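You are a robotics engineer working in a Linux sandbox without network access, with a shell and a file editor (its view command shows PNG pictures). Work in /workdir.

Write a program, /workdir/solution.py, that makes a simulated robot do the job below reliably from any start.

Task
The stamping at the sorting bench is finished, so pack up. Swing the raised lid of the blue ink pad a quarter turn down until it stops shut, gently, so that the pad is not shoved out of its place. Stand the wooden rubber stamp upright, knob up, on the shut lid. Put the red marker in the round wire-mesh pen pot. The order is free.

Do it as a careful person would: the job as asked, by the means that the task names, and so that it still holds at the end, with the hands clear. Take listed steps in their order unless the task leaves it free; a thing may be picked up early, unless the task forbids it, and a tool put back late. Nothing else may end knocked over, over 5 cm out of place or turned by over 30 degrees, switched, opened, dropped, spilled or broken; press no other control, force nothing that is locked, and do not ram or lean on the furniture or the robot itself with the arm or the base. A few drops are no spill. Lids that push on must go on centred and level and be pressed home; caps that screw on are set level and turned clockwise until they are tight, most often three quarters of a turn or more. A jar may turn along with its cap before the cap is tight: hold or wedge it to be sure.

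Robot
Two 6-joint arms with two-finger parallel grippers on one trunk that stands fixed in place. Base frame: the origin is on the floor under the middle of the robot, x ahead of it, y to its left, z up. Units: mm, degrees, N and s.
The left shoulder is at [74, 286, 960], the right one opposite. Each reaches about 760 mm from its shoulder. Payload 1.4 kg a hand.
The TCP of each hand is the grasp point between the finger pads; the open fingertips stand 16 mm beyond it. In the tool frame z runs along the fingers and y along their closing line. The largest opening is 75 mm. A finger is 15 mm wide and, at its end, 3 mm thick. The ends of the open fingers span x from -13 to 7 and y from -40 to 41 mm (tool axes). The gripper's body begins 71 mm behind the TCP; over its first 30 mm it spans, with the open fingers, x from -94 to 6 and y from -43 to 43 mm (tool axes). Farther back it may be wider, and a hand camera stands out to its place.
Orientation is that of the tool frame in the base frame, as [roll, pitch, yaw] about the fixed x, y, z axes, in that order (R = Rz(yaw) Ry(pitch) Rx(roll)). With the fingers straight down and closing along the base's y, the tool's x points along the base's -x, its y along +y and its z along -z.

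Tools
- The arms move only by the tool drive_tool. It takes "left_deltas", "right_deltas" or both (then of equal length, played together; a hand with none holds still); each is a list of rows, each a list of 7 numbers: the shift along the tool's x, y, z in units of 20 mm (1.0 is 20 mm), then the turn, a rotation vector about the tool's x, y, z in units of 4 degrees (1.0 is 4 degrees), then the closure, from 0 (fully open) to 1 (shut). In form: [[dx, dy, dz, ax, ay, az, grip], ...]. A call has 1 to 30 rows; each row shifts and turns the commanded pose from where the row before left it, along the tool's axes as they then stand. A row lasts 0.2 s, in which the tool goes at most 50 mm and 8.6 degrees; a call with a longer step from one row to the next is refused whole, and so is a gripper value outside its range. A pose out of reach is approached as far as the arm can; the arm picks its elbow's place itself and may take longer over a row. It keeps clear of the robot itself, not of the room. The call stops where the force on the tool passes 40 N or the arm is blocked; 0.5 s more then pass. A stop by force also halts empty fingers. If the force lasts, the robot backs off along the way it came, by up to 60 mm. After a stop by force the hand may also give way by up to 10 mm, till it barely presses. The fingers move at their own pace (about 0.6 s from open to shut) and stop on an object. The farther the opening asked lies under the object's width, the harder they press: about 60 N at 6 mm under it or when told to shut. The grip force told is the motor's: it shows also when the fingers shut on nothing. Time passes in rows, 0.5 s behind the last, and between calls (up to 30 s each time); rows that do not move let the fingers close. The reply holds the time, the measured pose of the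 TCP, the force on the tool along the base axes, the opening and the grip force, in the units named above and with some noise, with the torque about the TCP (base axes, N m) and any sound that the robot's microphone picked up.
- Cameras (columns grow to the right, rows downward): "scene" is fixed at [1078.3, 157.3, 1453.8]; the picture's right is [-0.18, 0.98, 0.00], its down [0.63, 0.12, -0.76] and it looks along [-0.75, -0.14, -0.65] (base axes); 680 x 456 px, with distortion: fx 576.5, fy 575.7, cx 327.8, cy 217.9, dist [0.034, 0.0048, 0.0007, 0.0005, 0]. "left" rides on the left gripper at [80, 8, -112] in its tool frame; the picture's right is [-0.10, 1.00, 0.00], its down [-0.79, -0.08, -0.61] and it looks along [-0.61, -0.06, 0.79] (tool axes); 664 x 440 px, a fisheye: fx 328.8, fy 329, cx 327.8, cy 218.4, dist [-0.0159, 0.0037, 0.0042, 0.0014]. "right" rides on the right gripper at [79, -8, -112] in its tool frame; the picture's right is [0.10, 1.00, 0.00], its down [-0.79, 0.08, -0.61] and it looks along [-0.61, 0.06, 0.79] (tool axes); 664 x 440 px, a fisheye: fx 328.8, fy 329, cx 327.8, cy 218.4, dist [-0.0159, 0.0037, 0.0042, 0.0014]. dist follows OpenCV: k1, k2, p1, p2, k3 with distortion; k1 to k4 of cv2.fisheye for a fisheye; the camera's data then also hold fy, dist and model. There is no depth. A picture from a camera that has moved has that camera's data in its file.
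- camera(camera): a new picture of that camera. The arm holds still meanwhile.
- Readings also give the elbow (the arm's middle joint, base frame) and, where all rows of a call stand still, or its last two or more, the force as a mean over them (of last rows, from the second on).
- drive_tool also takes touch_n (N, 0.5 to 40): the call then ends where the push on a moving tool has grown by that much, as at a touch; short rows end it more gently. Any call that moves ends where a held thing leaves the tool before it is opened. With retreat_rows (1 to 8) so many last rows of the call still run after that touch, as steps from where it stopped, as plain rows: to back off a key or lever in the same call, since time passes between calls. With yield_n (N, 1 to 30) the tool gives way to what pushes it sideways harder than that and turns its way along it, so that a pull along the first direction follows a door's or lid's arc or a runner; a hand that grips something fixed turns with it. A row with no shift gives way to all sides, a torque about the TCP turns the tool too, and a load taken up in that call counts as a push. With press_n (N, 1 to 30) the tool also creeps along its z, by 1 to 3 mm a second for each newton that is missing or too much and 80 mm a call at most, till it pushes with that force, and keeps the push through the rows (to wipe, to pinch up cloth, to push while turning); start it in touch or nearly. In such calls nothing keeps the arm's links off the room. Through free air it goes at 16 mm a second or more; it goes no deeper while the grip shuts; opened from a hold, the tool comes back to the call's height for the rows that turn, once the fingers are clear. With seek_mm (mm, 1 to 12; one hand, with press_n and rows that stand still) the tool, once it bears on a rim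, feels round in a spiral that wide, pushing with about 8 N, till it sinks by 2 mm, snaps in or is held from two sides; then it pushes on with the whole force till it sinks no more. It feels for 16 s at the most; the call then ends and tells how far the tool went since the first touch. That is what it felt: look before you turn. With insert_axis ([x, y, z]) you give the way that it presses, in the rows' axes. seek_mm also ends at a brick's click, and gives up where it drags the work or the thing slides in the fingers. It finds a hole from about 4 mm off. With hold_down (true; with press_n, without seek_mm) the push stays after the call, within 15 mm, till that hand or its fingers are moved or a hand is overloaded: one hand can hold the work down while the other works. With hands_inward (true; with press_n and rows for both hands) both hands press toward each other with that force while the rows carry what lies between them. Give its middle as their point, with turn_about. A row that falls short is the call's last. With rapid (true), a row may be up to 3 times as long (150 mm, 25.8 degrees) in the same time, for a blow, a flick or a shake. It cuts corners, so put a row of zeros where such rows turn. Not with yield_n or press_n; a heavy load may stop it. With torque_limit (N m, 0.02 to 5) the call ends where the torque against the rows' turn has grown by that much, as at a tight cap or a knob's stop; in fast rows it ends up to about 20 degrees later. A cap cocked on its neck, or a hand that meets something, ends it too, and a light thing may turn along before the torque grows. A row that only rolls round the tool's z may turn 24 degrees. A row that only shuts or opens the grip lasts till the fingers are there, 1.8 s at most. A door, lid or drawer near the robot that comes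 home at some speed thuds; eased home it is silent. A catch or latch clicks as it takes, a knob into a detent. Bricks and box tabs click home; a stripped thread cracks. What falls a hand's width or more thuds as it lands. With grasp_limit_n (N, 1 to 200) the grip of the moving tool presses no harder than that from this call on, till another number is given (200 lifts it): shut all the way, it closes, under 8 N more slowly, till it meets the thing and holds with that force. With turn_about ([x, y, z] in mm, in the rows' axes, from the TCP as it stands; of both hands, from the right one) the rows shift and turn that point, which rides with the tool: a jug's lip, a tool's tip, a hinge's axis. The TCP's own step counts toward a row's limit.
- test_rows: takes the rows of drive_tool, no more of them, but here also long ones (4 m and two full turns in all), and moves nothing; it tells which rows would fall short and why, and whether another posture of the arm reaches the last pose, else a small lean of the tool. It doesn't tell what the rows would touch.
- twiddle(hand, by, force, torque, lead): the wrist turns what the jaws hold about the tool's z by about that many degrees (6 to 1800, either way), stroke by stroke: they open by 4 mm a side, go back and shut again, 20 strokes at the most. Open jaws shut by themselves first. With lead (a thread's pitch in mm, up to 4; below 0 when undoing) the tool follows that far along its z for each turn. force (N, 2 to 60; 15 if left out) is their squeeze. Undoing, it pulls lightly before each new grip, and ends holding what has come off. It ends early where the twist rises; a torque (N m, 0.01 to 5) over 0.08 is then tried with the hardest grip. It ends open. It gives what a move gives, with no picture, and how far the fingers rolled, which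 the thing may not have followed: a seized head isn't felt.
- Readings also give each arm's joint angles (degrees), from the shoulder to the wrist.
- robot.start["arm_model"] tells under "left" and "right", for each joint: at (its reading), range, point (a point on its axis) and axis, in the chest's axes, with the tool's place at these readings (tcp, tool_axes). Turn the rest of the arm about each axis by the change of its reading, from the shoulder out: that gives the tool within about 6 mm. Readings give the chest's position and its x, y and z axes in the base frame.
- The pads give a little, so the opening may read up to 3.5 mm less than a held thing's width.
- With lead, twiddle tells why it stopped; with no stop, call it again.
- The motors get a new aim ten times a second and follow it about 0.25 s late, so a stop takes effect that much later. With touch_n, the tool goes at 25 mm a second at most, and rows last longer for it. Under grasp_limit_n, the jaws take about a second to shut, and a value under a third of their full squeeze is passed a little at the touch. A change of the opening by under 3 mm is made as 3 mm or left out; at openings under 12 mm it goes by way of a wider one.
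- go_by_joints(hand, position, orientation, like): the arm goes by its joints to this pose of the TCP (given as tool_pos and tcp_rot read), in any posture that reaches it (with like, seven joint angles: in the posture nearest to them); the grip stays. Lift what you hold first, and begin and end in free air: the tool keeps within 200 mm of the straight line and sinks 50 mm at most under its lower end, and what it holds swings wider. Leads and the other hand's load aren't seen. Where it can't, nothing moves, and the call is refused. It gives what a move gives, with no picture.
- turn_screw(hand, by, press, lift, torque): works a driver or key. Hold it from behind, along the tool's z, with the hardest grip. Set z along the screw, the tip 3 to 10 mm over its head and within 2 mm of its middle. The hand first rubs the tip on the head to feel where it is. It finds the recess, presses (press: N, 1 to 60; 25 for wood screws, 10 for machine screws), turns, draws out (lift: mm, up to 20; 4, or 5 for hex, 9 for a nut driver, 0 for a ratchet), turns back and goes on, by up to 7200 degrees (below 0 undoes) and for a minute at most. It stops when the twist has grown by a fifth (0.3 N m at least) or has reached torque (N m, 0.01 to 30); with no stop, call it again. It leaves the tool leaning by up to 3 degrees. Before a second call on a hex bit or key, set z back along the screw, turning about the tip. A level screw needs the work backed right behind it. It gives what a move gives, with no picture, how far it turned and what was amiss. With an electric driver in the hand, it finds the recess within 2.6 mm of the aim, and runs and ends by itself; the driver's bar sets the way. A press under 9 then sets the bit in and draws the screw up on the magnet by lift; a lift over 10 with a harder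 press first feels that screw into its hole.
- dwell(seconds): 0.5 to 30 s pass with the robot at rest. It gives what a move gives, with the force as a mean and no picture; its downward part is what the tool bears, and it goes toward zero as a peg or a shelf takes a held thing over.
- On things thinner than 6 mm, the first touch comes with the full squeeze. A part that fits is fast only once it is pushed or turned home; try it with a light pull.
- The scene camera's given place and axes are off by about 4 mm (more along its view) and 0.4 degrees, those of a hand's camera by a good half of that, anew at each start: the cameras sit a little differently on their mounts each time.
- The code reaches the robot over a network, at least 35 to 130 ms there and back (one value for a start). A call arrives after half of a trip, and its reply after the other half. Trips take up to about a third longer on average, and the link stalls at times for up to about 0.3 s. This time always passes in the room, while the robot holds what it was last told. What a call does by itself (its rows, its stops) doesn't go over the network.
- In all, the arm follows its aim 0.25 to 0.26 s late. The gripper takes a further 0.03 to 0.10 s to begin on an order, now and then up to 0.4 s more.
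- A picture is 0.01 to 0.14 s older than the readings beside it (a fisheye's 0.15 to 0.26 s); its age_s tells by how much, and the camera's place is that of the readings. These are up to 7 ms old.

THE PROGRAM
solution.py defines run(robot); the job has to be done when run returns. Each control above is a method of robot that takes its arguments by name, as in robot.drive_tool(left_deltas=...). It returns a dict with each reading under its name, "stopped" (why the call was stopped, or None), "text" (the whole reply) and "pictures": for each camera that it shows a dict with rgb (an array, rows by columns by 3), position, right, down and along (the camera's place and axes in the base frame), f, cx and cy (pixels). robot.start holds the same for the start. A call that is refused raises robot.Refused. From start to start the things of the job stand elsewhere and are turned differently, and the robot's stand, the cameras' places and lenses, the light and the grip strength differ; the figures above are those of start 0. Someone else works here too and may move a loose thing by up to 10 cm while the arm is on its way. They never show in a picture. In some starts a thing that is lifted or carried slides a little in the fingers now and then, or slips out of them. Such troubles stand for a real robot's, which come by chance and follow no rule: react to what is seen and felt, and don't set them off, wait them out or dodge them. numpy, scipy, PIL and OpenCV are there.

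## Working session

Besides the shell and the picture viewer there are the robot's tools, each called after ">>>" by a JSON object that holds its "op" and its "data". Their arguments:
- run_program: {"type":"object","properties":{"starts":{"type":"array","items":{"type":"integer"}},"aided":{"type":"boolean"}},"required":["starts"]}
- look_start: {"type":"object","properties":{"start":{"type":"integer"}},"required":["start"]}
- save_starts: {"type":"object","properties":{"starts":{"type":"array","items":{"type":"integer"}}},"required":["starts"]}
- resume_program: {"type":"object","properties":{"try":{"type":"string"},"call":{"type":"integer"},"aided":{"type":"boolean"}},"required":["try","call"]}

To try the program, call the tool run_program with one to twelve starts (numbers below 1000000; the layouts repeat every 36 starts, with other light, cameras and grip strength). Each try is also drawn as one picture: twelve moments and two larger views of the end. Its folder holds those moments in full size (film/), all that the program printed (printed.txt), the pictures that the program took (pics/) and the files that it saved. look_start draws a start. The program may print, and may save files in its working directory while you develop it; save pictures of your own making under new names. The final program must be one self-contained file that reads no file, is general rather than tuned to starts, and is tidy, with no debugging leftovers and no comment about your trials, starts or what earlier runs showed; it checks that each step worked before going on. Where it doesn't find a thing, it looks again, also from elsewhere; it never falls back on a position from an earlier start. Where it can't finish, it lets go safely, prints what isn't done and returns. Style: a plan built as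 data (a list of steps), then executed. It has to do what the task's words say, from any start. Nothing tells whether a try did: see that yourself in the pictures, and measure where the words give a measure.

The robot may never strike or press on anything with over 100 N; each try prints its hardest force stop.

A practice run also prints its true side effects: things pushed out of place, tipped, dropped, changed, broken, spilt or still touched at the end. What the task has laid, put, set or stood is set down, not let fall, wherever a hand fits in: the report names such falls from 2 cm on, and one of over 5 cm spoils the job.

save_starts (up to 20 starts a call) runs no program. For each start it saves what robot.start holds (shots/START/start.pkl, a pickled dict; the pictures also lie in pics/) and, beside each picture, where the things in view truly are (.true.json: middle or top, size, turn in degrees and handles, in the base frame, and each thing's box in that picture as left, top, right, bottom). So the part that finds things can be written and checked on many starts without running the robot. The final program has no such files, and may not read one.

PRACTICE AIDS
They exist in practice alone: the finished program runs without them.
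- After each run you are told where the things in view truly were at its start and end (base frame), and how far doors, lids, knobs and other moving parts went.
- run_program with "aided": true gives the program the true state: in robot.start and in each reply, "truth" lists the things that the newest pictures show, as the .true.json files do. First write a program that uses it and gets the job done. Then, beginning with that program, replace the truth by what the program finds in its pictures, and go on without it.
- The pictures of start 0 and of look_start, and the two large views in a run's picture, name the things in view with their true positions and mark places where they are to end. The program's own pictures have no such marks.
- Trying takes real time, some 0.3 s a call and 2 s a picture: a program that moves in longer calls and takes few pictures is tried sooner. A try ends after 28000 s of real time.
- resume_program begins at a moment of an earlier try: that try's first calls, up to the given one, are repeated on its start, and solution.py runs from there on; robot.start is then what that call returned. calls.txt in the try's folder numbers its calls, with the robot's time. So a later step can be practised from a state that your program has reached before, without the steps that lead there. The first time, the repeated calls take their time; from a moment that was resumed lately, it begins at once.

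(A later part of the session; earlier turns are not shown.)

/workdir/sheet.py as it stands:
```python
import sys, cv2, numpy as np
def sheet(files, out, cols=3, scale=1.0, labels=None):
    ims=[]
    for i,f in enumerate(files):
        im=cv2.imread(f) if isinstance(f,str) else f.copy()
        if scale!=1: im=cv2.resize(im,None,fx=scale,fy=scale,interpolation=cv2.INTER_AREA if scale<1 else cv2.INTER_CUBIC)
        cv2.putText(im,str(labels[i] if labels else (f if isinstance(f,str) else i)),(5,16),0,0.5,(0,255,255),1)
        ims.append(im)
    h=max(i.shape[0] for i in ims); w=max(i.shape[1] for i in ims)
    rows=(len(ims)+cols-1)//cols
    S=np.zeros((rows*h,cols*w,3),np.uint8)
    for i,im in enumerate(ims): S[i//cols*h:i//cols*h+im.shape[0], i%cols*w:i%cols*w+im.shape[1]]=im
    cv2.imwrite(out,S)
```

View /workdir/v/s0.png

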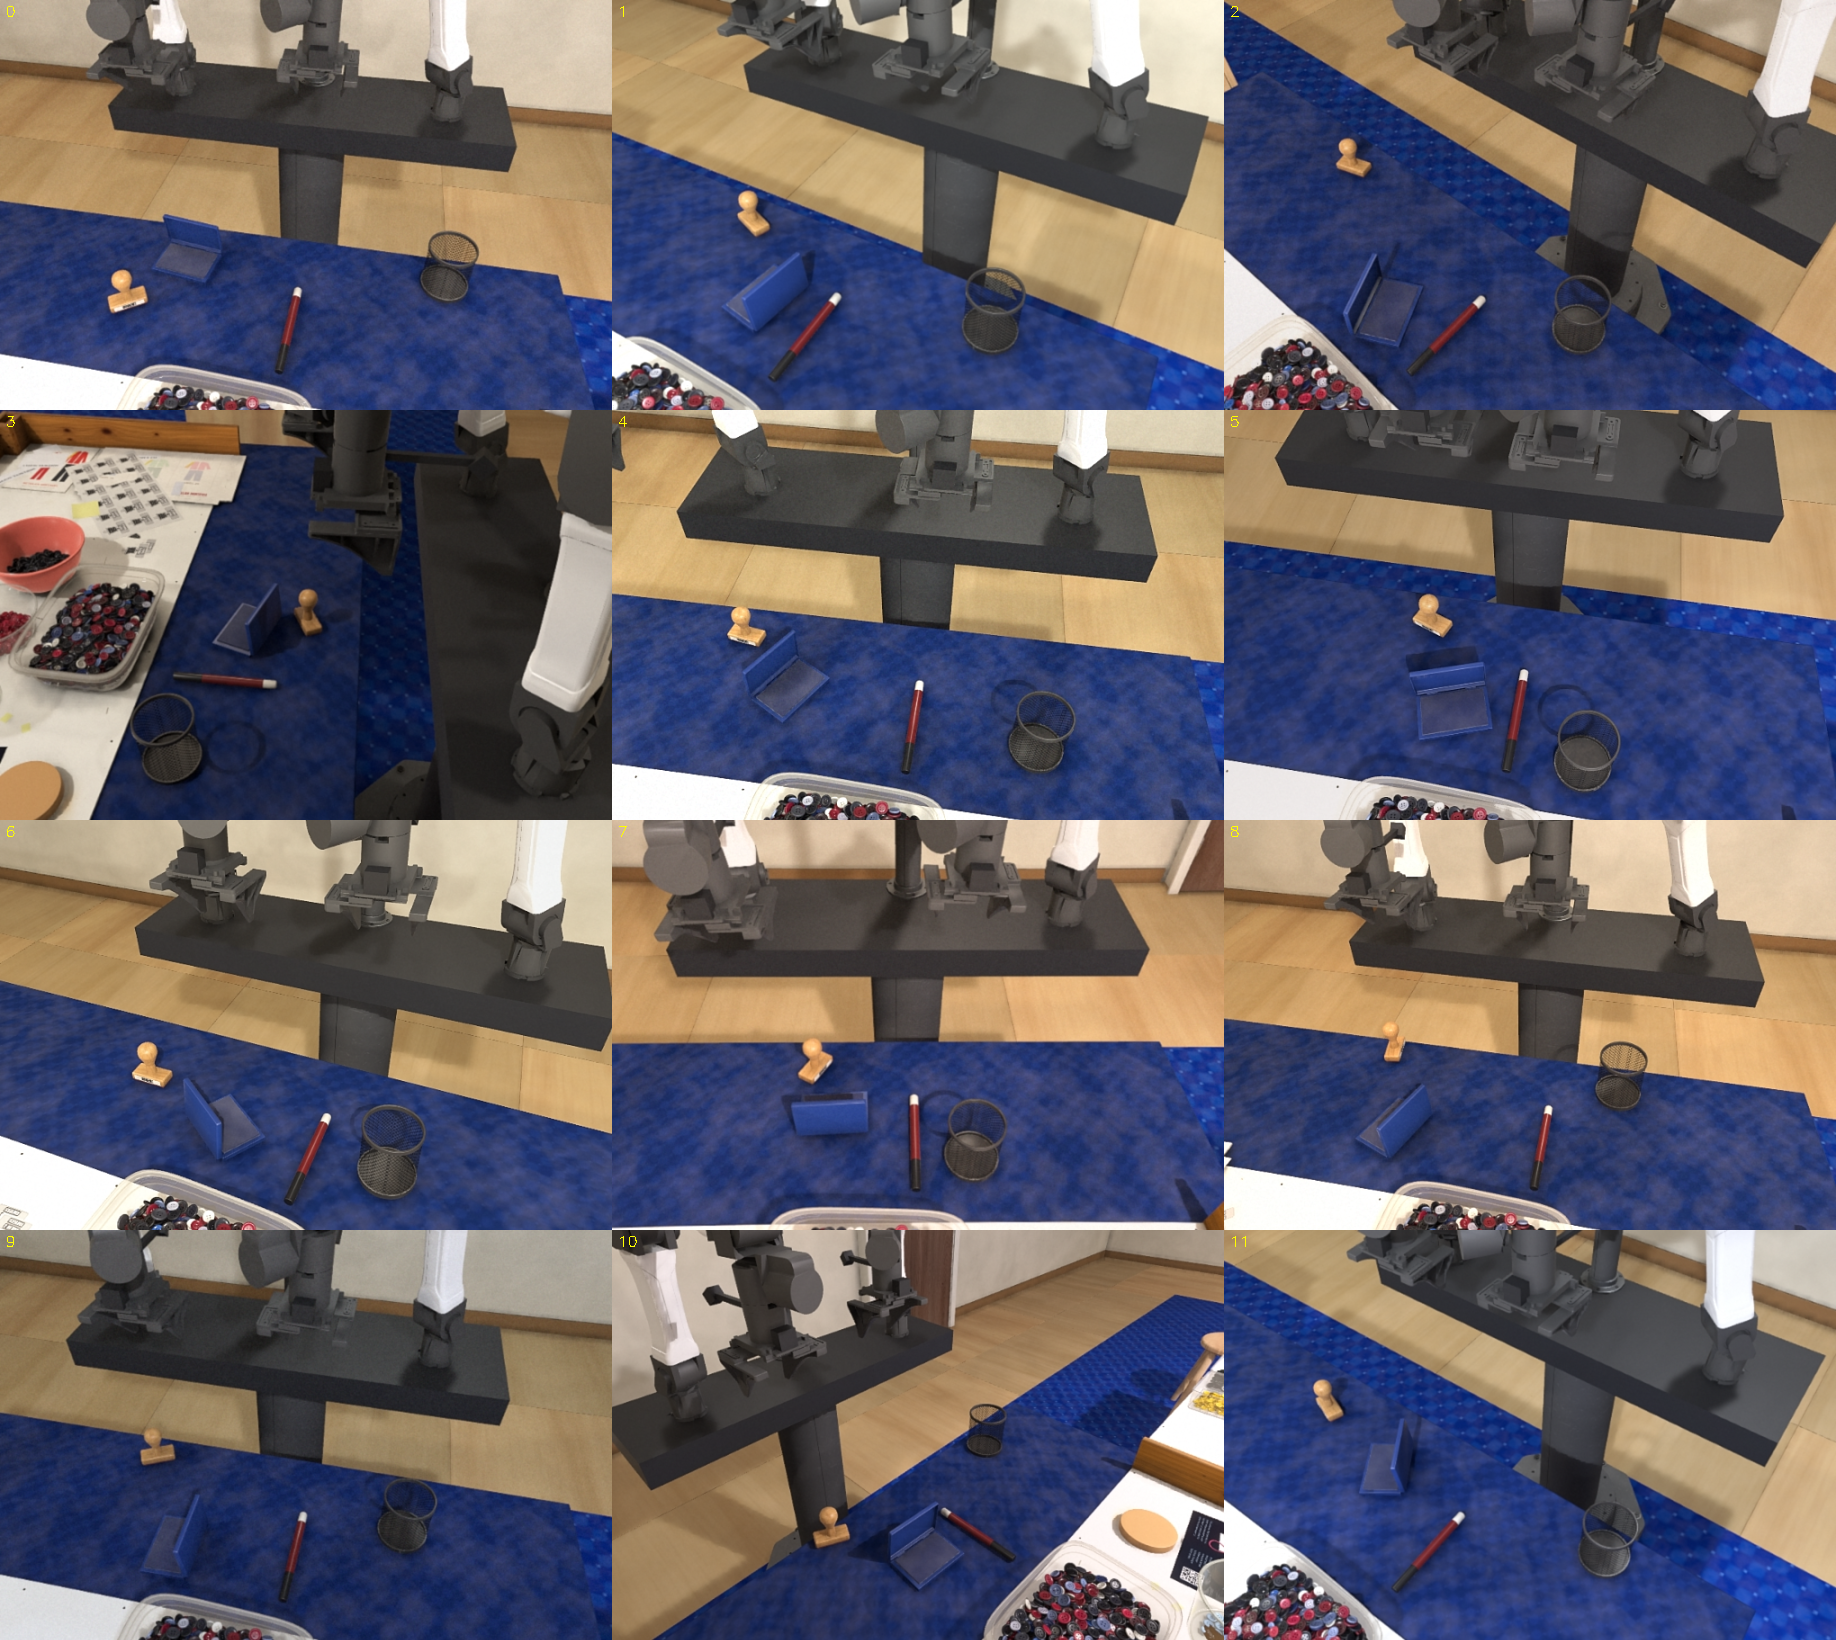

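View /workdir/v/s1.png

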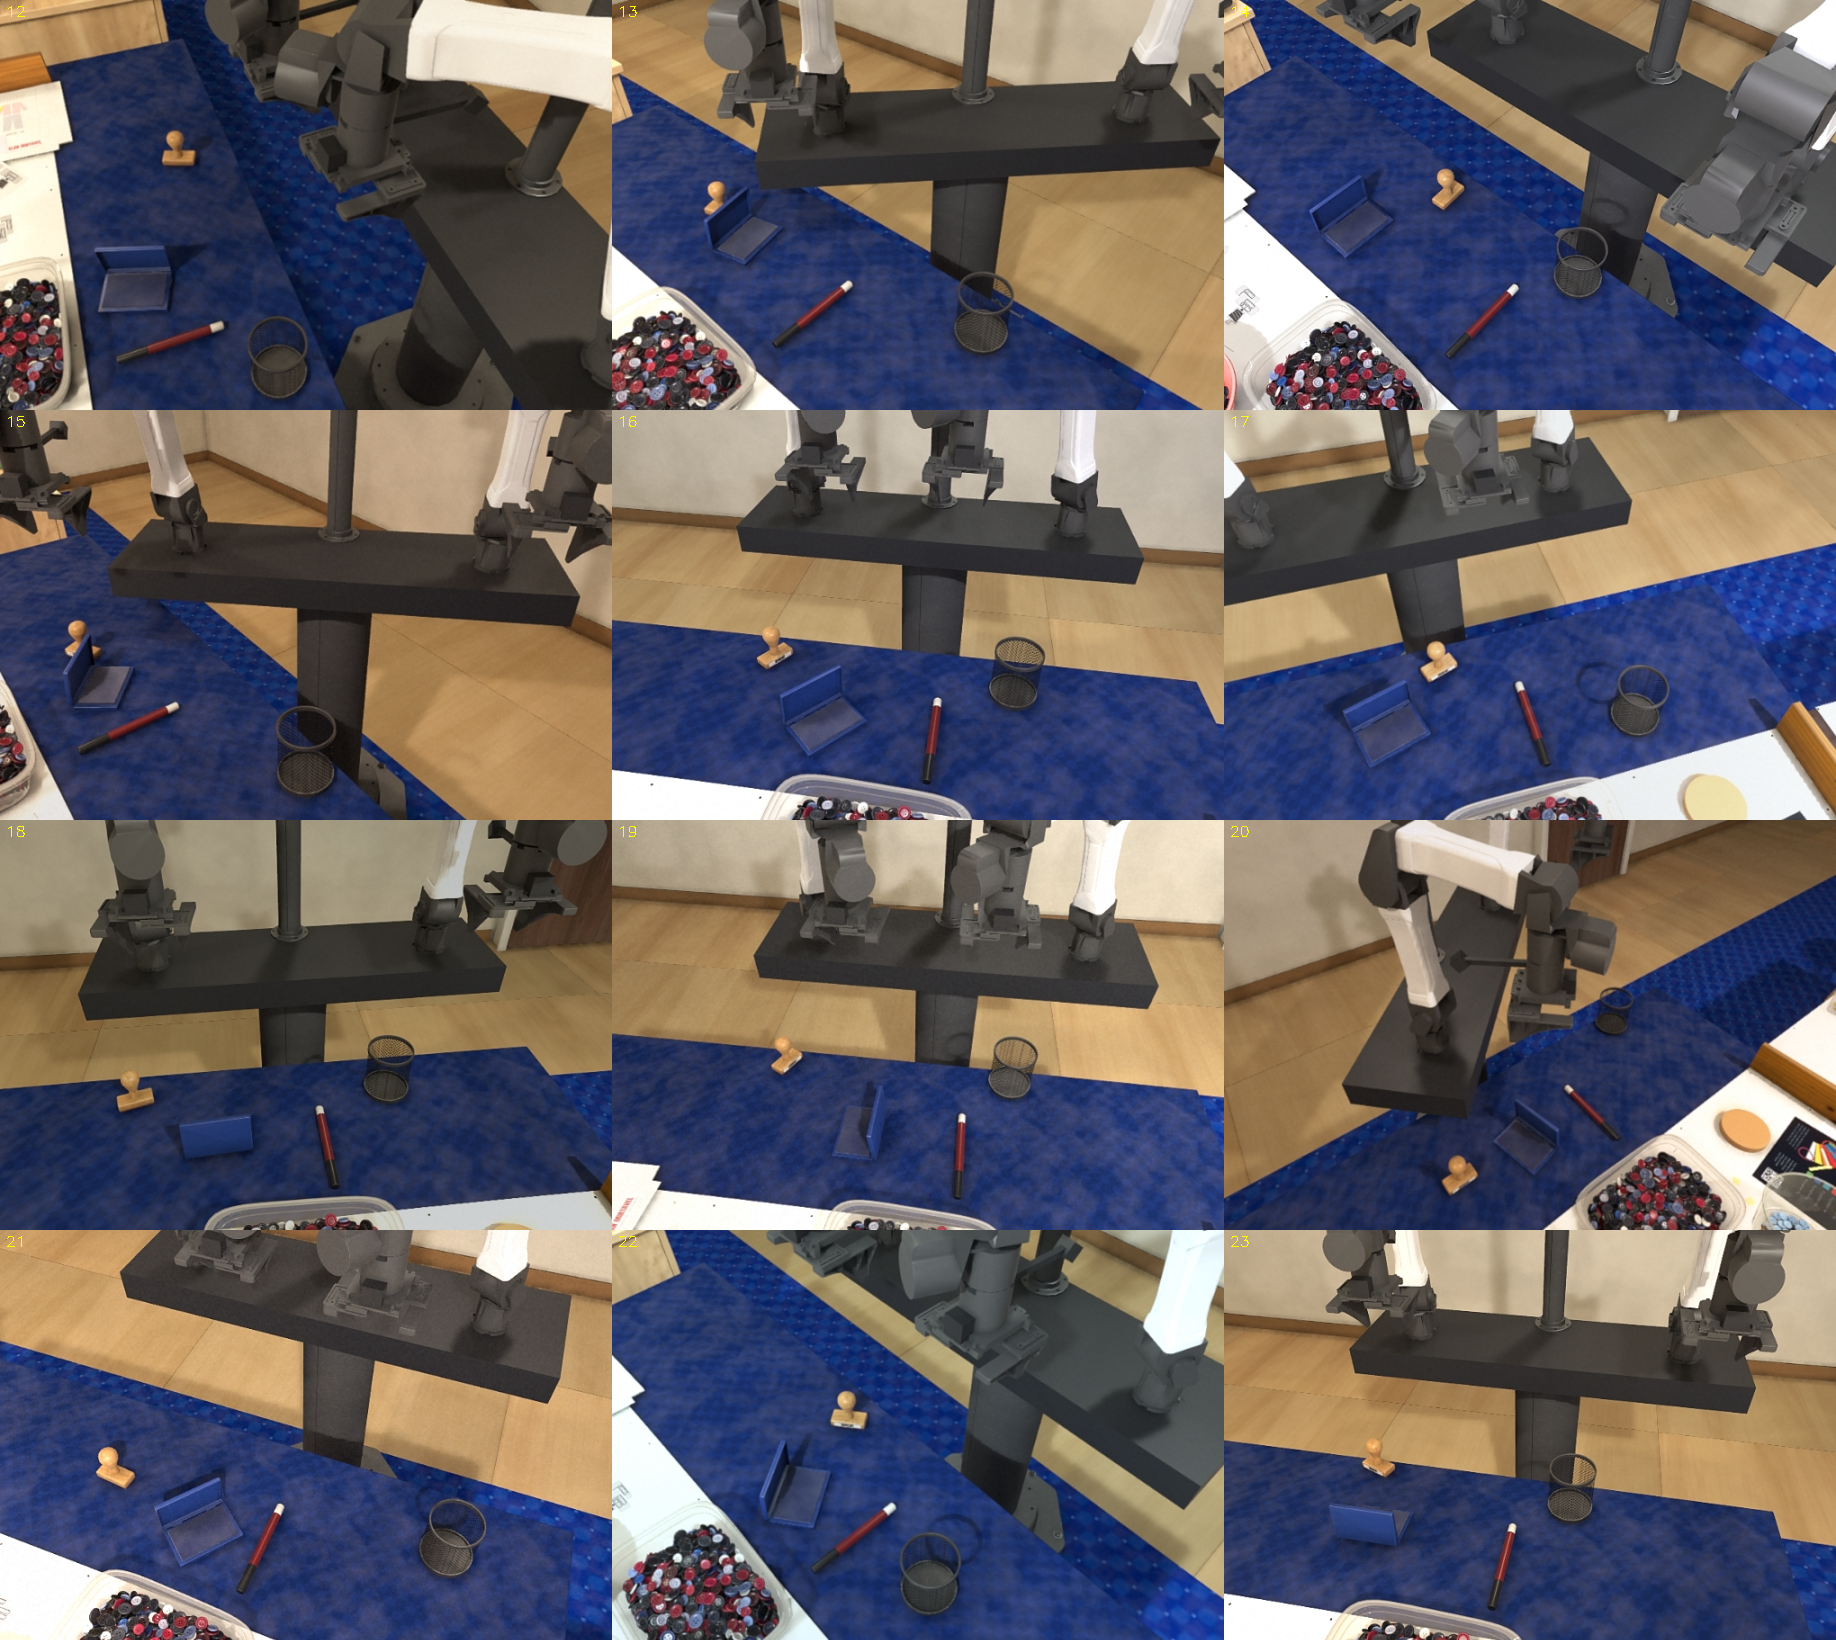

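View /workdir/v/s2.png

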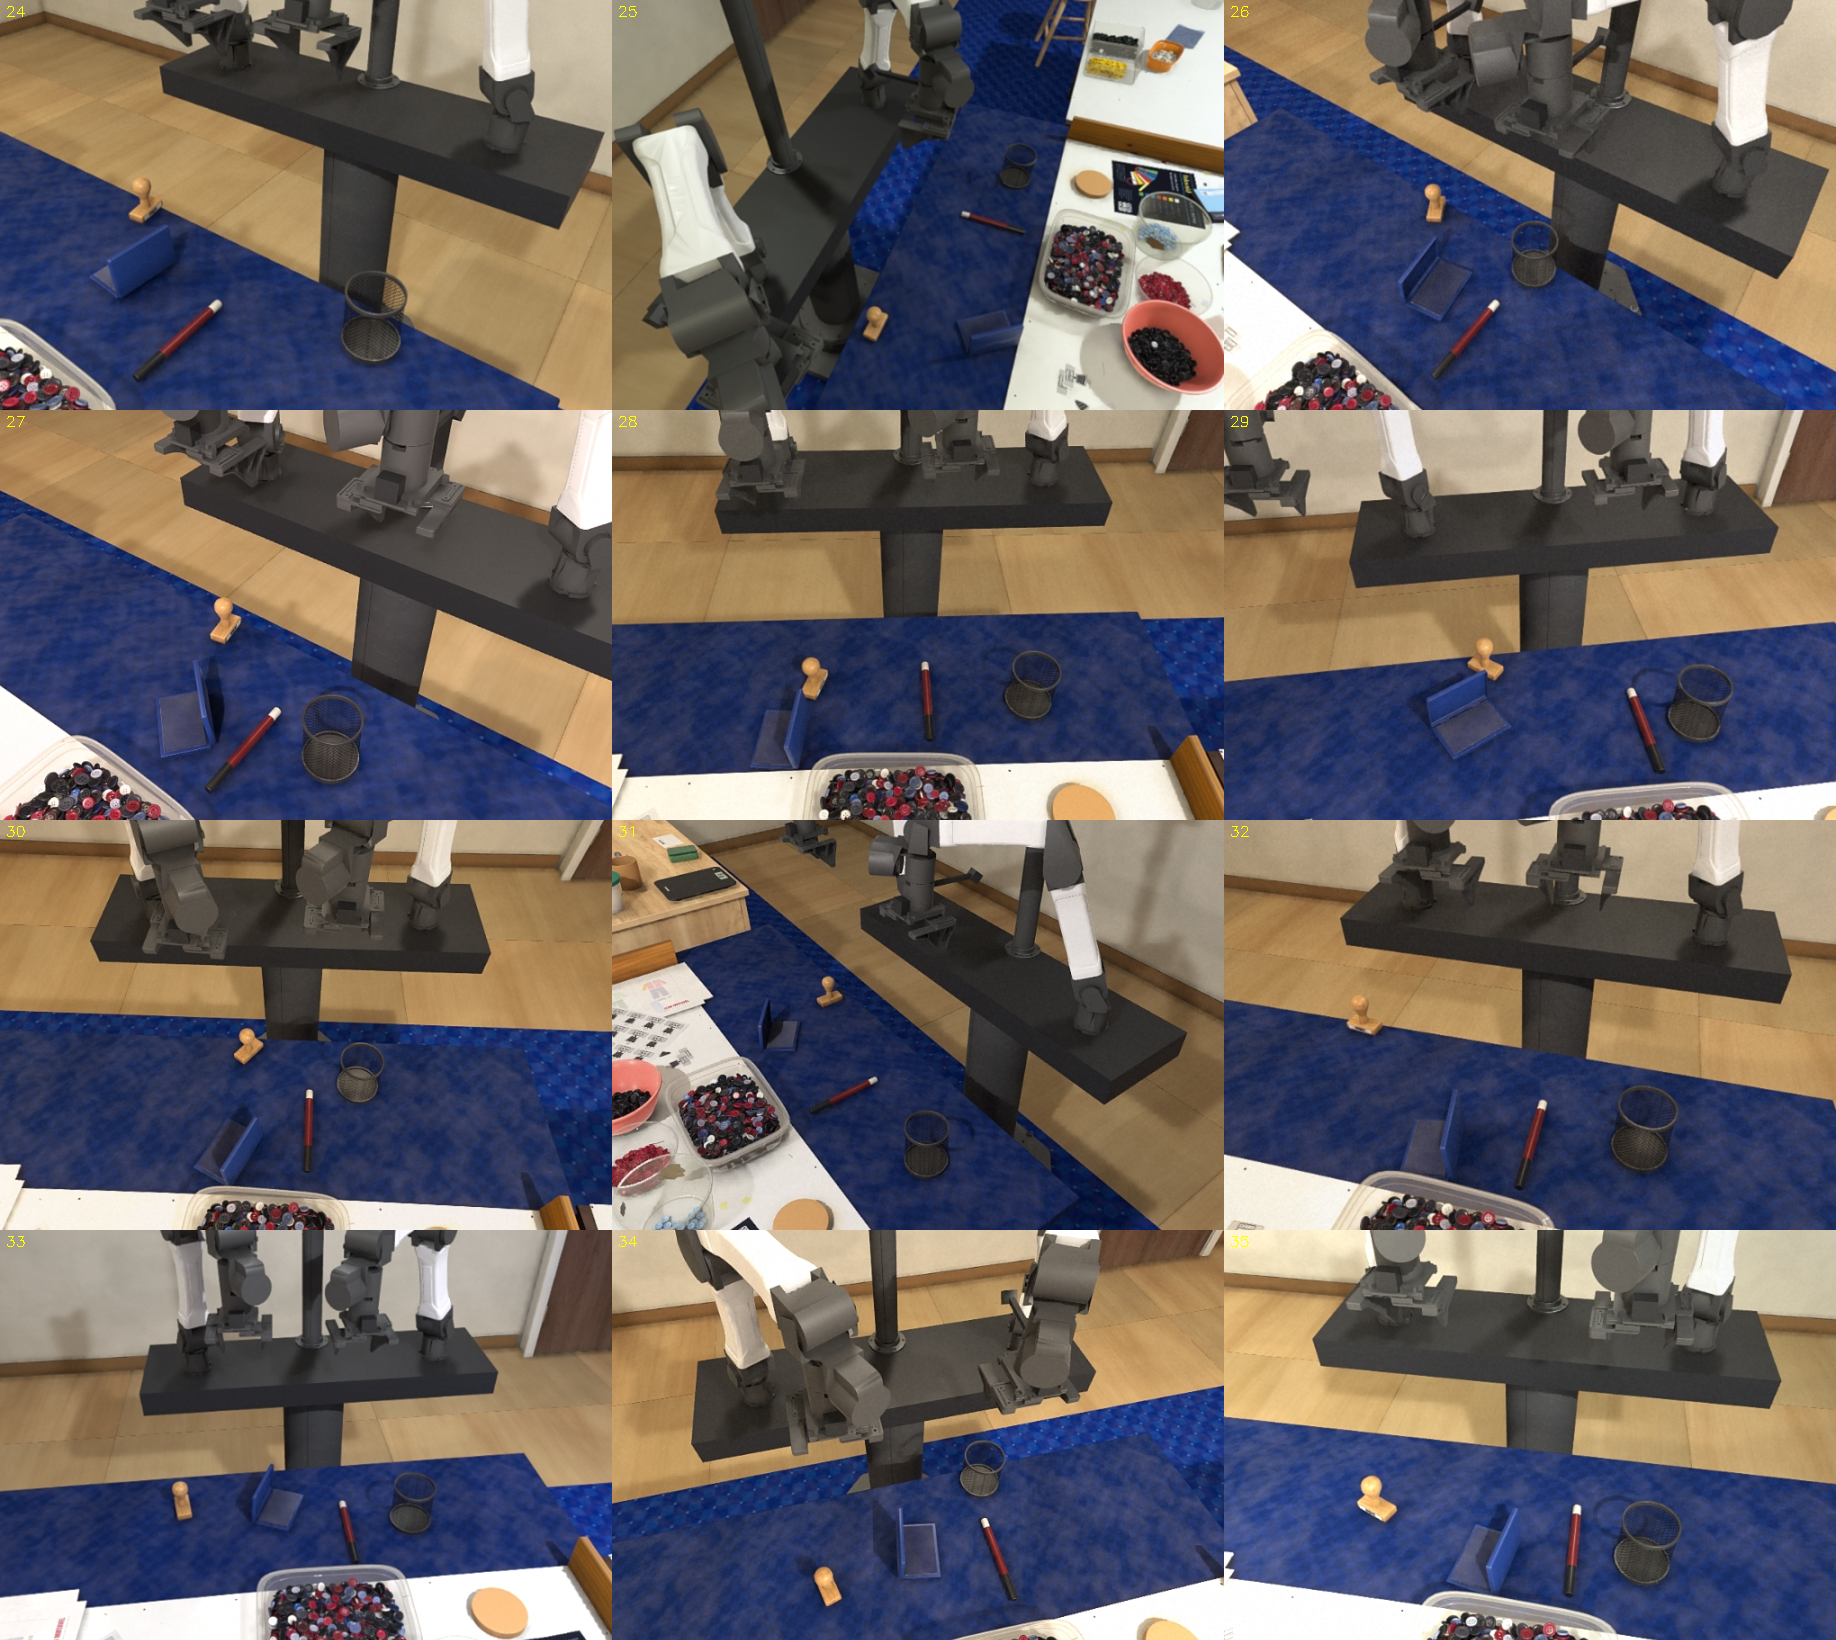

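```bash
cd /workdir; python3 -c "
from sheet import *
import json
ims=[]
for n in ['ink pad','rubber stamp','red marker','pen pot']:
  for i in [0,5,12,16,22,1]:
    im=cv2.imread(f'shots/{i}/pics/000_scene.png')
    t=[t for t in json.load(open(f'shots/{i}/pics/000_scene.true.json'))['things'] if t['name']==n][0]
    b=t['box']; cx,cy=(b[0]+b[2])//2,(b[1]+b[3])//2-(10 if n=='ink pad' else 0)
    r={'ink pad':60,'rubber stamp':35,'red marker':75,'pen pot':60}[n]
    im=cv2.copyMakeBorder(im,100,100,100,100,0)
    ims.append(cv2.resize(im[cy+100-r:cy+100+r,cx+100-r:cx+100+r],(320,320),interpolation=cv2.INTER_CUBIC))
sheet(ims,'v/z.png',6)
sheet([f'shots/{i}/pics/000_{c}.png' for i in [1,3,7,13] for c in ['right','left']],'v/h.png',2,1.0)
"; cat shots/3/pics/000_scene.true.json; echo; cat shots/15/pics/000_scene.true.json
```

```text
{"time_s": 0.0, "things": [{"name": "ink pad lid", "centre": [422.0, -2.0, 764.0], "handles": [[427.0, -4.0, 800.0]], "moves": "turns", "axis": [-0.3, -0.95, 0.0], "pivot": [424.0, -3.0, 728.0], "now": 85.0, "shut_open": [0.0, 180.0], "box": [272, 193, 313, 273]}, {"name": "rubber stamp", "centre": [354.0, -43.0, 759.0], "size": [62.0, 32.0, 78.0], "yaw": -63.0, "tilt": 0, "foot_top_z": [720.0, 798.0], "handles": [[354.0, -43.0, 781.0]], "box": [327, 199, 357, 252]}, {"name": "ink pad", "centre": [459.0, -14.0, 726.0], "size": [110.0, 72.0, 12.0], "yaw": 72.0, "tilt": 0, "foot_top_z": [720.0, 732.0], "box": [236, 215, 285, 276]}, {"name": "red marker", "centre": [465.0, 105.0, 727.0], "size": [14.0, 14.0, 149.0], "yaw": -90.0, "tilt": 90, "foot_top_z": [719.0, 736.0], "box": [224, 293, 308, 310]}, {"name": "pen pot", "centre": [518.0, 249.0, 769.0], "size": [80.0, 80.0, 98.0], "yaw": 79.0, "tilt": 0, "foot_top_z": [720.0, 818.0], "box": [144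, 314, 225, 417]}, {"name": "marker cap", "centre": [532.0, 105.0, 727.0], "size": [15.0, 15.0, 46.0], "yaw": -90.0, "tilt": 90, "foot_top_z": [719.0, 736.0], "box": [192, 291, 226, 303]}]}
{"time_s": 0.0, "things": [{"name": "ink pad lid", "centre": [357.0, -416.0, 764.0], "handles": [[357.0, -410.0, 800.0]], "moves": "turns", "axis": [0.99, 0.11, 0.0], "pivot": [357.0, -413.0, 728.0], "now": 85.0, "shut_open": [0.0, 180.0], "box": [69, 249, 106, 329]}, {"name": "rubber stamp", "centre": [264.0, -460.0, 759.0], "size": [62.0, 32.0, 78.0], "yaw": 74.0, "tilt": 0, "foot_top_z": [720.0, 798.0], "handles": [[264.0, -460.0, 781.0]], "box": [72, 234, 113, 278]}, {"name": "ink pad", "centre": [353.0, -377.0, 726.0], "size": [110.0, 72.0, 12.0], "yaw": -173.0, "tilt": 0, "foot_top_z": [720.0, 732.0], "box": [82, 285, 150, 334]}, {"name": "red marker", "centre": [438.0, -290.0, 727.0], "size": [14.0, 14.0, 149.0], "yaw": -135.0, "tilt": 90, "foot_top_z": [719.0, 736.0], "box": [119, 324, 199, 368]}, {"name": "pen pot", "centre": [499.0, -8.0, 769.0], "size": [80.0, 80.0, 98.0], "yaw": -156.0, "tilt": 0, "foot_top_z": [720.0, 818.0], "box": [307, 328, 374, 431]}, {"name": "marker cap", "centre": [485.0, -337.0, 727.0], "size": [15.0, 15.0, 46.0], "yaw": -135.0, "tilt": 90, "foot_top_z": [719.0, 736.0], "box": [85, 359, 123, 384]}, {"name": "oblong clear tub", "centre": [559.0, -501.0, 754.0], "size": [261.0, 187.0, 61.0], "yaw": -137.0, "tilt": 0, "foot_top_z": [724.0, 785.0], "box": [-36, 297, 41, 462]}, {"name": "oblong transfer offcut", "centre": [370.0, -691.0, 725.0], "corners": [[362.0, -720.0, 724.0], [398.0, -682.0, 724.0], [377.0, -663.0, 724.0], [342.0, -701.0, 724.0]], "top_z": 725.0, "own_corners": [[377.0, -663.0, 724.0], [342.0, -701.0, 724.0], [362.0, -720.0, 724.0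], [398.0, -682.0, 724.0]], "lies_open": 1.0}, {"name": "cut-out transfer", "centre": [398.0, -696.0, 725.0], "corners": [[412.0, -718.0, 724.0], [420.0, -709.0, 724.0], [396.0, -659.0, 724.0], [362.0, -695.0, 726.0]], "top_z": 726.0, "own_corners": [[396.0, -659.0, 724.0], [362.0, -695.0, 726.0], [412.0, -718.0, 724.0], [420.0, -709.0, 724.0]], "lies_open": 1.0}, {"name": "large black button", "centre": [621.0, -433.0, 730.0], "size": [18.0, 18.0, 3.0], "yaw": -112.0, "tilt": 0, "foot_top_z": [728.0, 731.0], "box": [-28, 446, -19, 454]}, {"name": "pointed transfer offcut", "centre": [372.0, -740.0, 724.0], "corners": [[388.0, -744.0, 724.0], [368.0, -723.0, 724.0], [361.0, -739.0, 724.0], [371.0, -756.0, 724.0]], "top_z": 724.0, "own_corners": [[368.0, -723.0, 724.0], [368.0, -723.0, 724.0], [371.0, -756.0, 724.0], [388.0, -744.0, 724.0]], "lies_open": 1.0}]}
```

View /workdir/v/z.png

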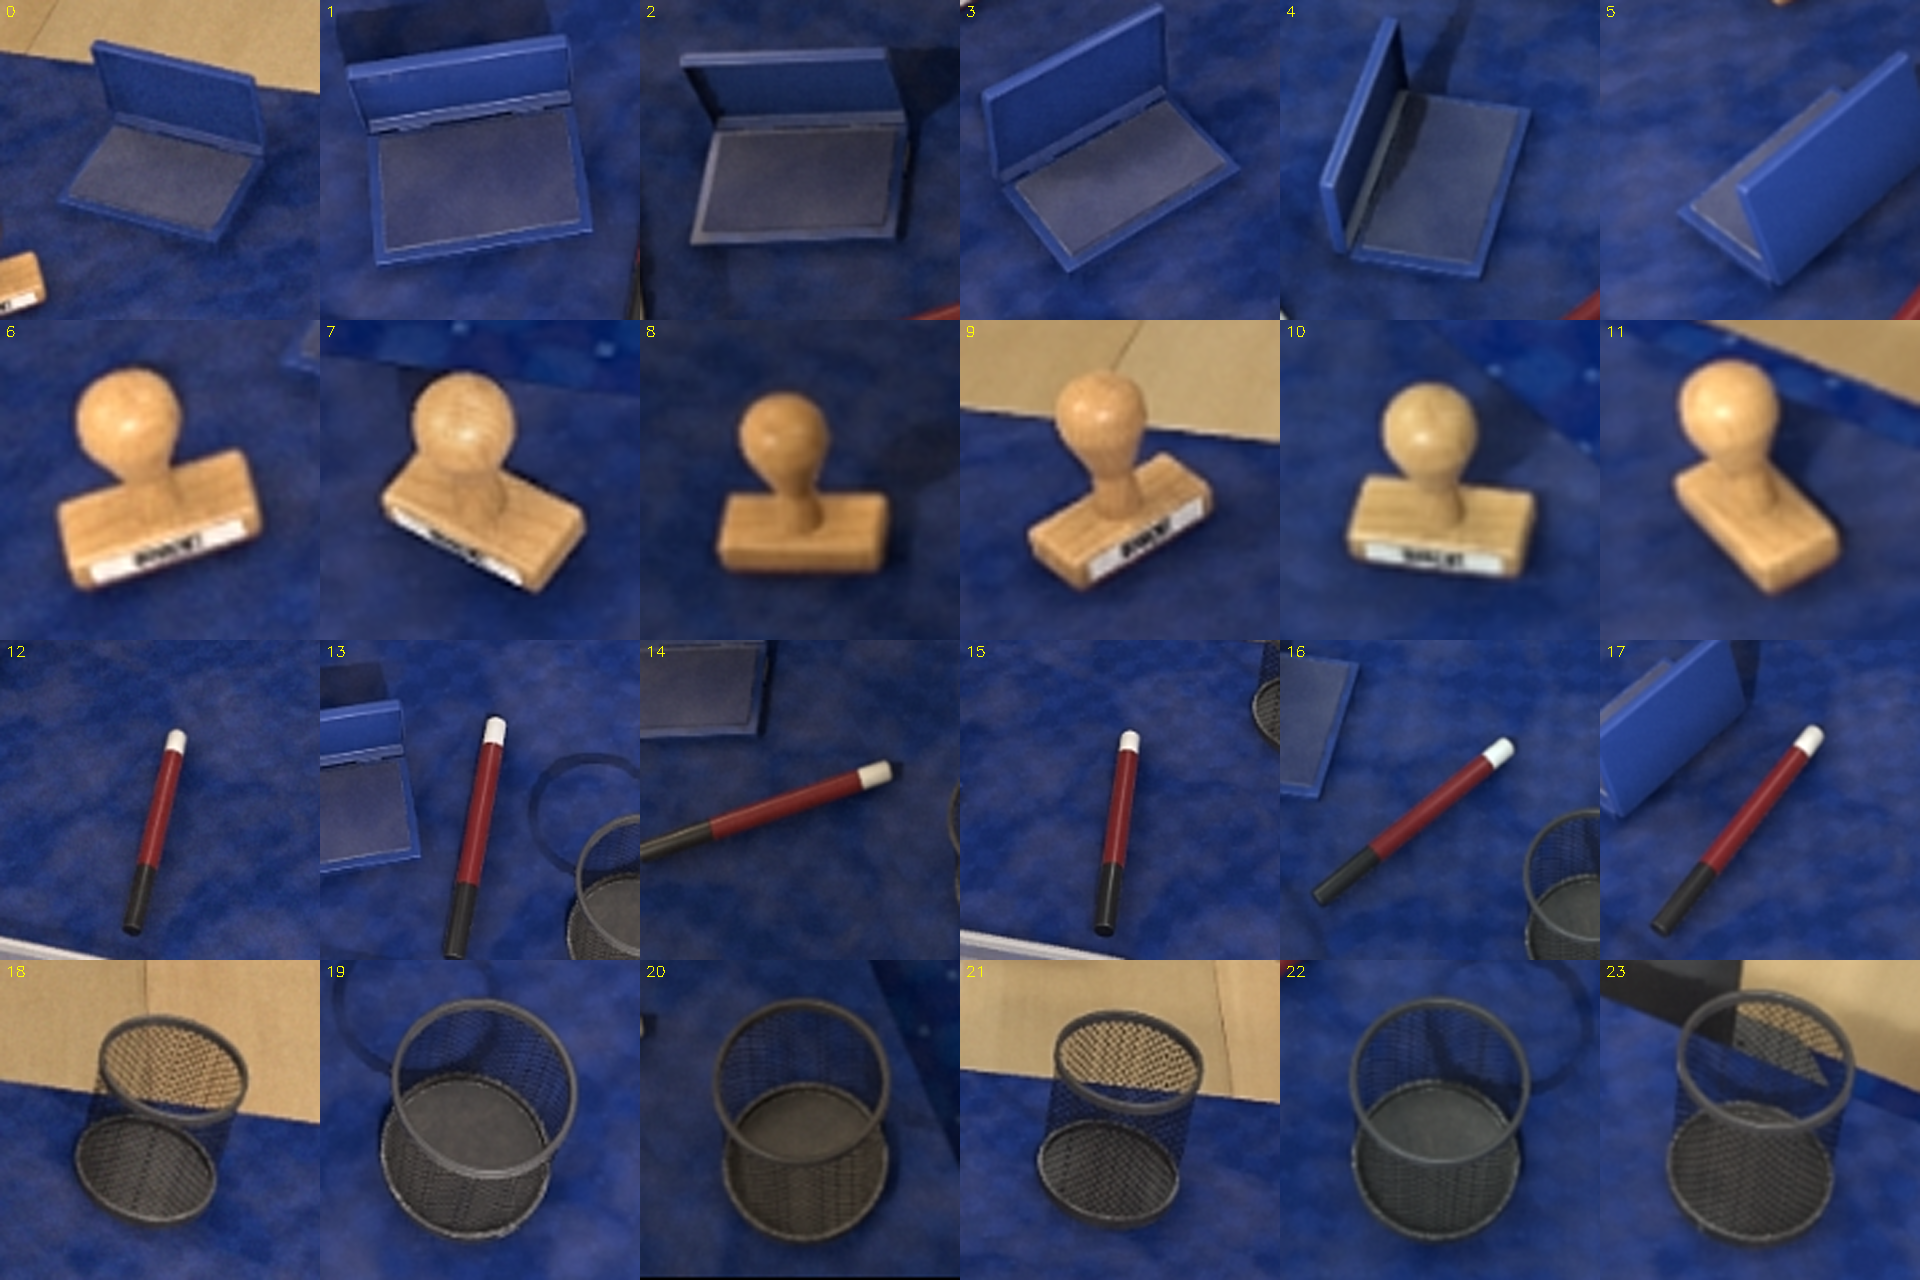

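View /workdir/v/h.png

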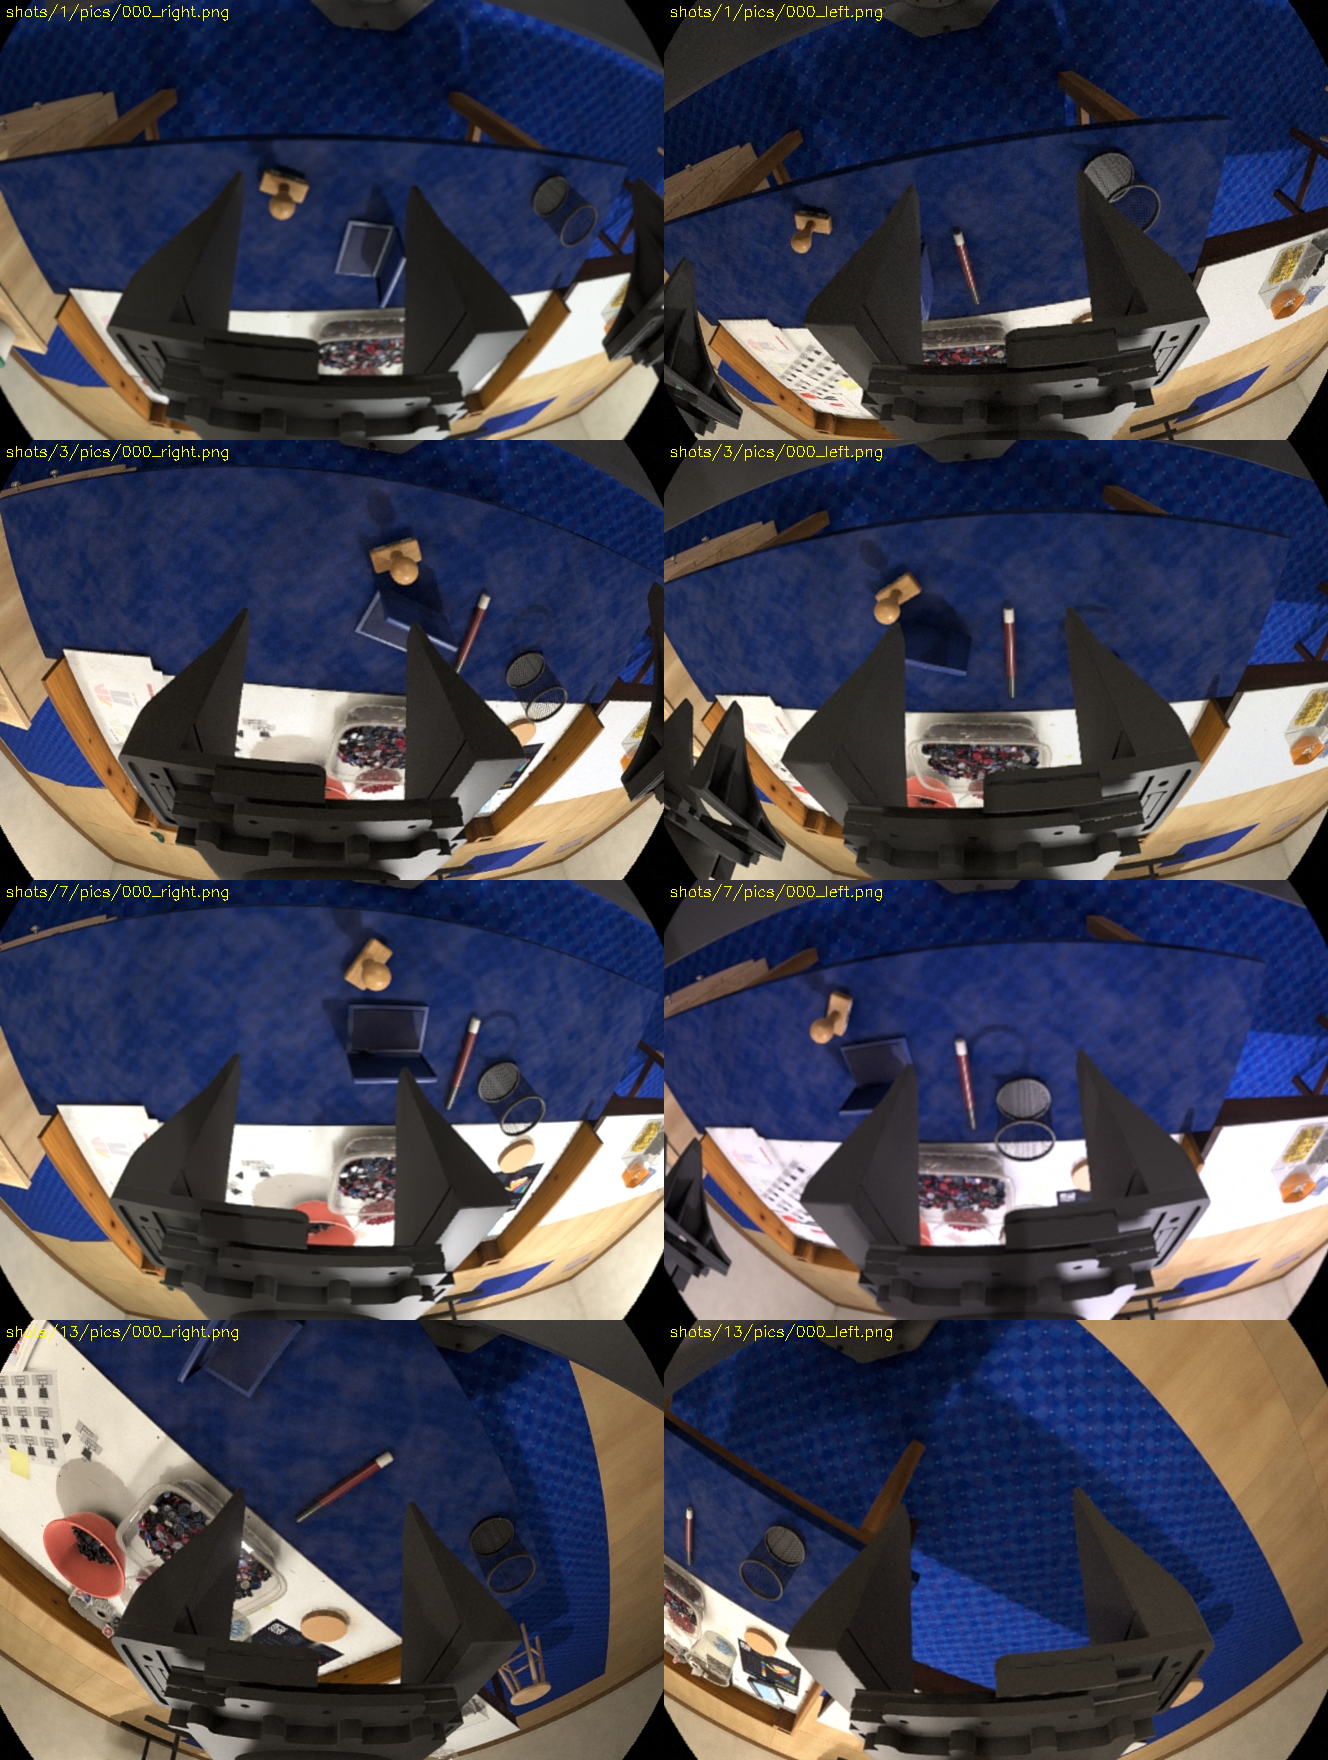

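```bash
cd /workdir; cat > solution.py <<'E'
import numpy as np, pickle, os, time
from scipy.spatial.transform import Rotation as Rot
LOG=[]
def pose(r,h):
    return np.array(r[h+'_tool_pos'],float), Rot.from_euler('xyz',r[h+'_tcp_rot'],degrees=True).as_matrix()
def down(yaw,pitch=0):
    return Rot.from_euler('z',yaw,degrees=True).as_matrix()@Rot.from_euler('y',-pitch,degrees=True).as_matrix()@np.diag([-1.,1,-1])
def run(robot):
    print(os.getcwd(), os.listdir('.'), os.path.exists('/workdir/sheet.py'), [a for a in dir(robot) if a[0]!='_'])
    r=robot.start
    cmd={h:pose(r,h) for h in ('left','right')}
    def go(h,p,R,g=0,step=30,**kw):
        p0,R0=cmd[h]; p=np.array(p,float)
        rv=Rot.from_matrix(R0.T@R).as_rotvec(degrees=True)
        n=int(max(1,np.ceil(np.linalg.norm(p-p0)/step),np.ceil(np.linalg.norm(rv)/7)))
        rows=[]
        for i in range(n):
            Ri=R0@Rot.from_rotvec(rv*i/n,degrees=True).as_matrix()
            rows.append([*(Ri.T@(p-p0)/n/20),*(rv/n/4),g])
        rows=[[float(a) for a in x] for x in rows]
        r=robot.drive_tool(**{h+'_deltas':rows},**kw)
        cmd[h]=(p,R)
        q,Q=pose(r,h)
        print(h,'t',r['t'],'cmd',p.round(1),'err',(q-p).round(1),Rot.from_matrix(Q@R.T).as_rotvec(degrees=True).round(1),'F',r[h+'_contact_force'],r[h+'_joint angles'],r['stopped'],list(r.get('pictures',{})))
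        return r
    def cam(c):
        r=robot.camera(camera=c); LOG.append(r); return r
    r=go('right',[400,-200,950],down(0)); print(r['text']); print(r.keys())
    r=cam('right'); print(r['text']); print(r.keys())
    r=go('right',[400,-200,950],down(0))
    r=go('right',[400,-200,950],down(0))
    print(robot.test_rows(right_deltas=[[0,0,5,0,0,0,0],[-20,0,0,0,0,0,0]]))
    for p,R in [([480,-200,900],down(0)),([480,-180,860],down(0)),([567,-231,840],down(30)),([567,-231,840],down(-30)),([463,-162,850],down(80)),([463,-162,850],down(-70)),([500,-162,850],down(0,30)),([500,-162,850],down(0,-20)),([500,-100,850],down(0))]:
        go('right',p,R); cam('right')
    for i in range(5): go('right',[500,-100,850-2*(i+1)],down(0))
    for i in range(5): go('right',[500,-100,840+2*(i+1)],down(0))
    for i in range(5): go('right',[500+2*(i+1),-100,850],down(0))
    go('right',[450,-60,850],down(0),1)
    cam('right')
    go('right',[450,-60,780],down(0),1)
    cam('right'); cam('scene')
    r=go('right',[450,-60,700],down(0),1,step=5,touch_n=4); print(r['text'])
    cam('right'); cam('scene')
    r=robot.drive_tool(right_deltas=[[0,0,0,0,0,0,1]]); print(r['text'])
    r=robot.drive_tool(right_deltas=[[0,0,-1,0,0,0,1]]*3); print(r['text'])
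    cmd['right']=pose(r,'right')
    go('right',[350,-250,950],down(0),0)
    for p,R in [([450,100,950],down(0)),([565,55,830],down(0)),([580,55,790],down(0,-25)),([500,200,900],down(0,20)),([427,309,920],down(0,55))]:
        go('left',p,R); cam('left')
    cam('scene')
    pickle.dump(LOG,open('log.pkl','wb'))
E
```

```text
(no output)
```

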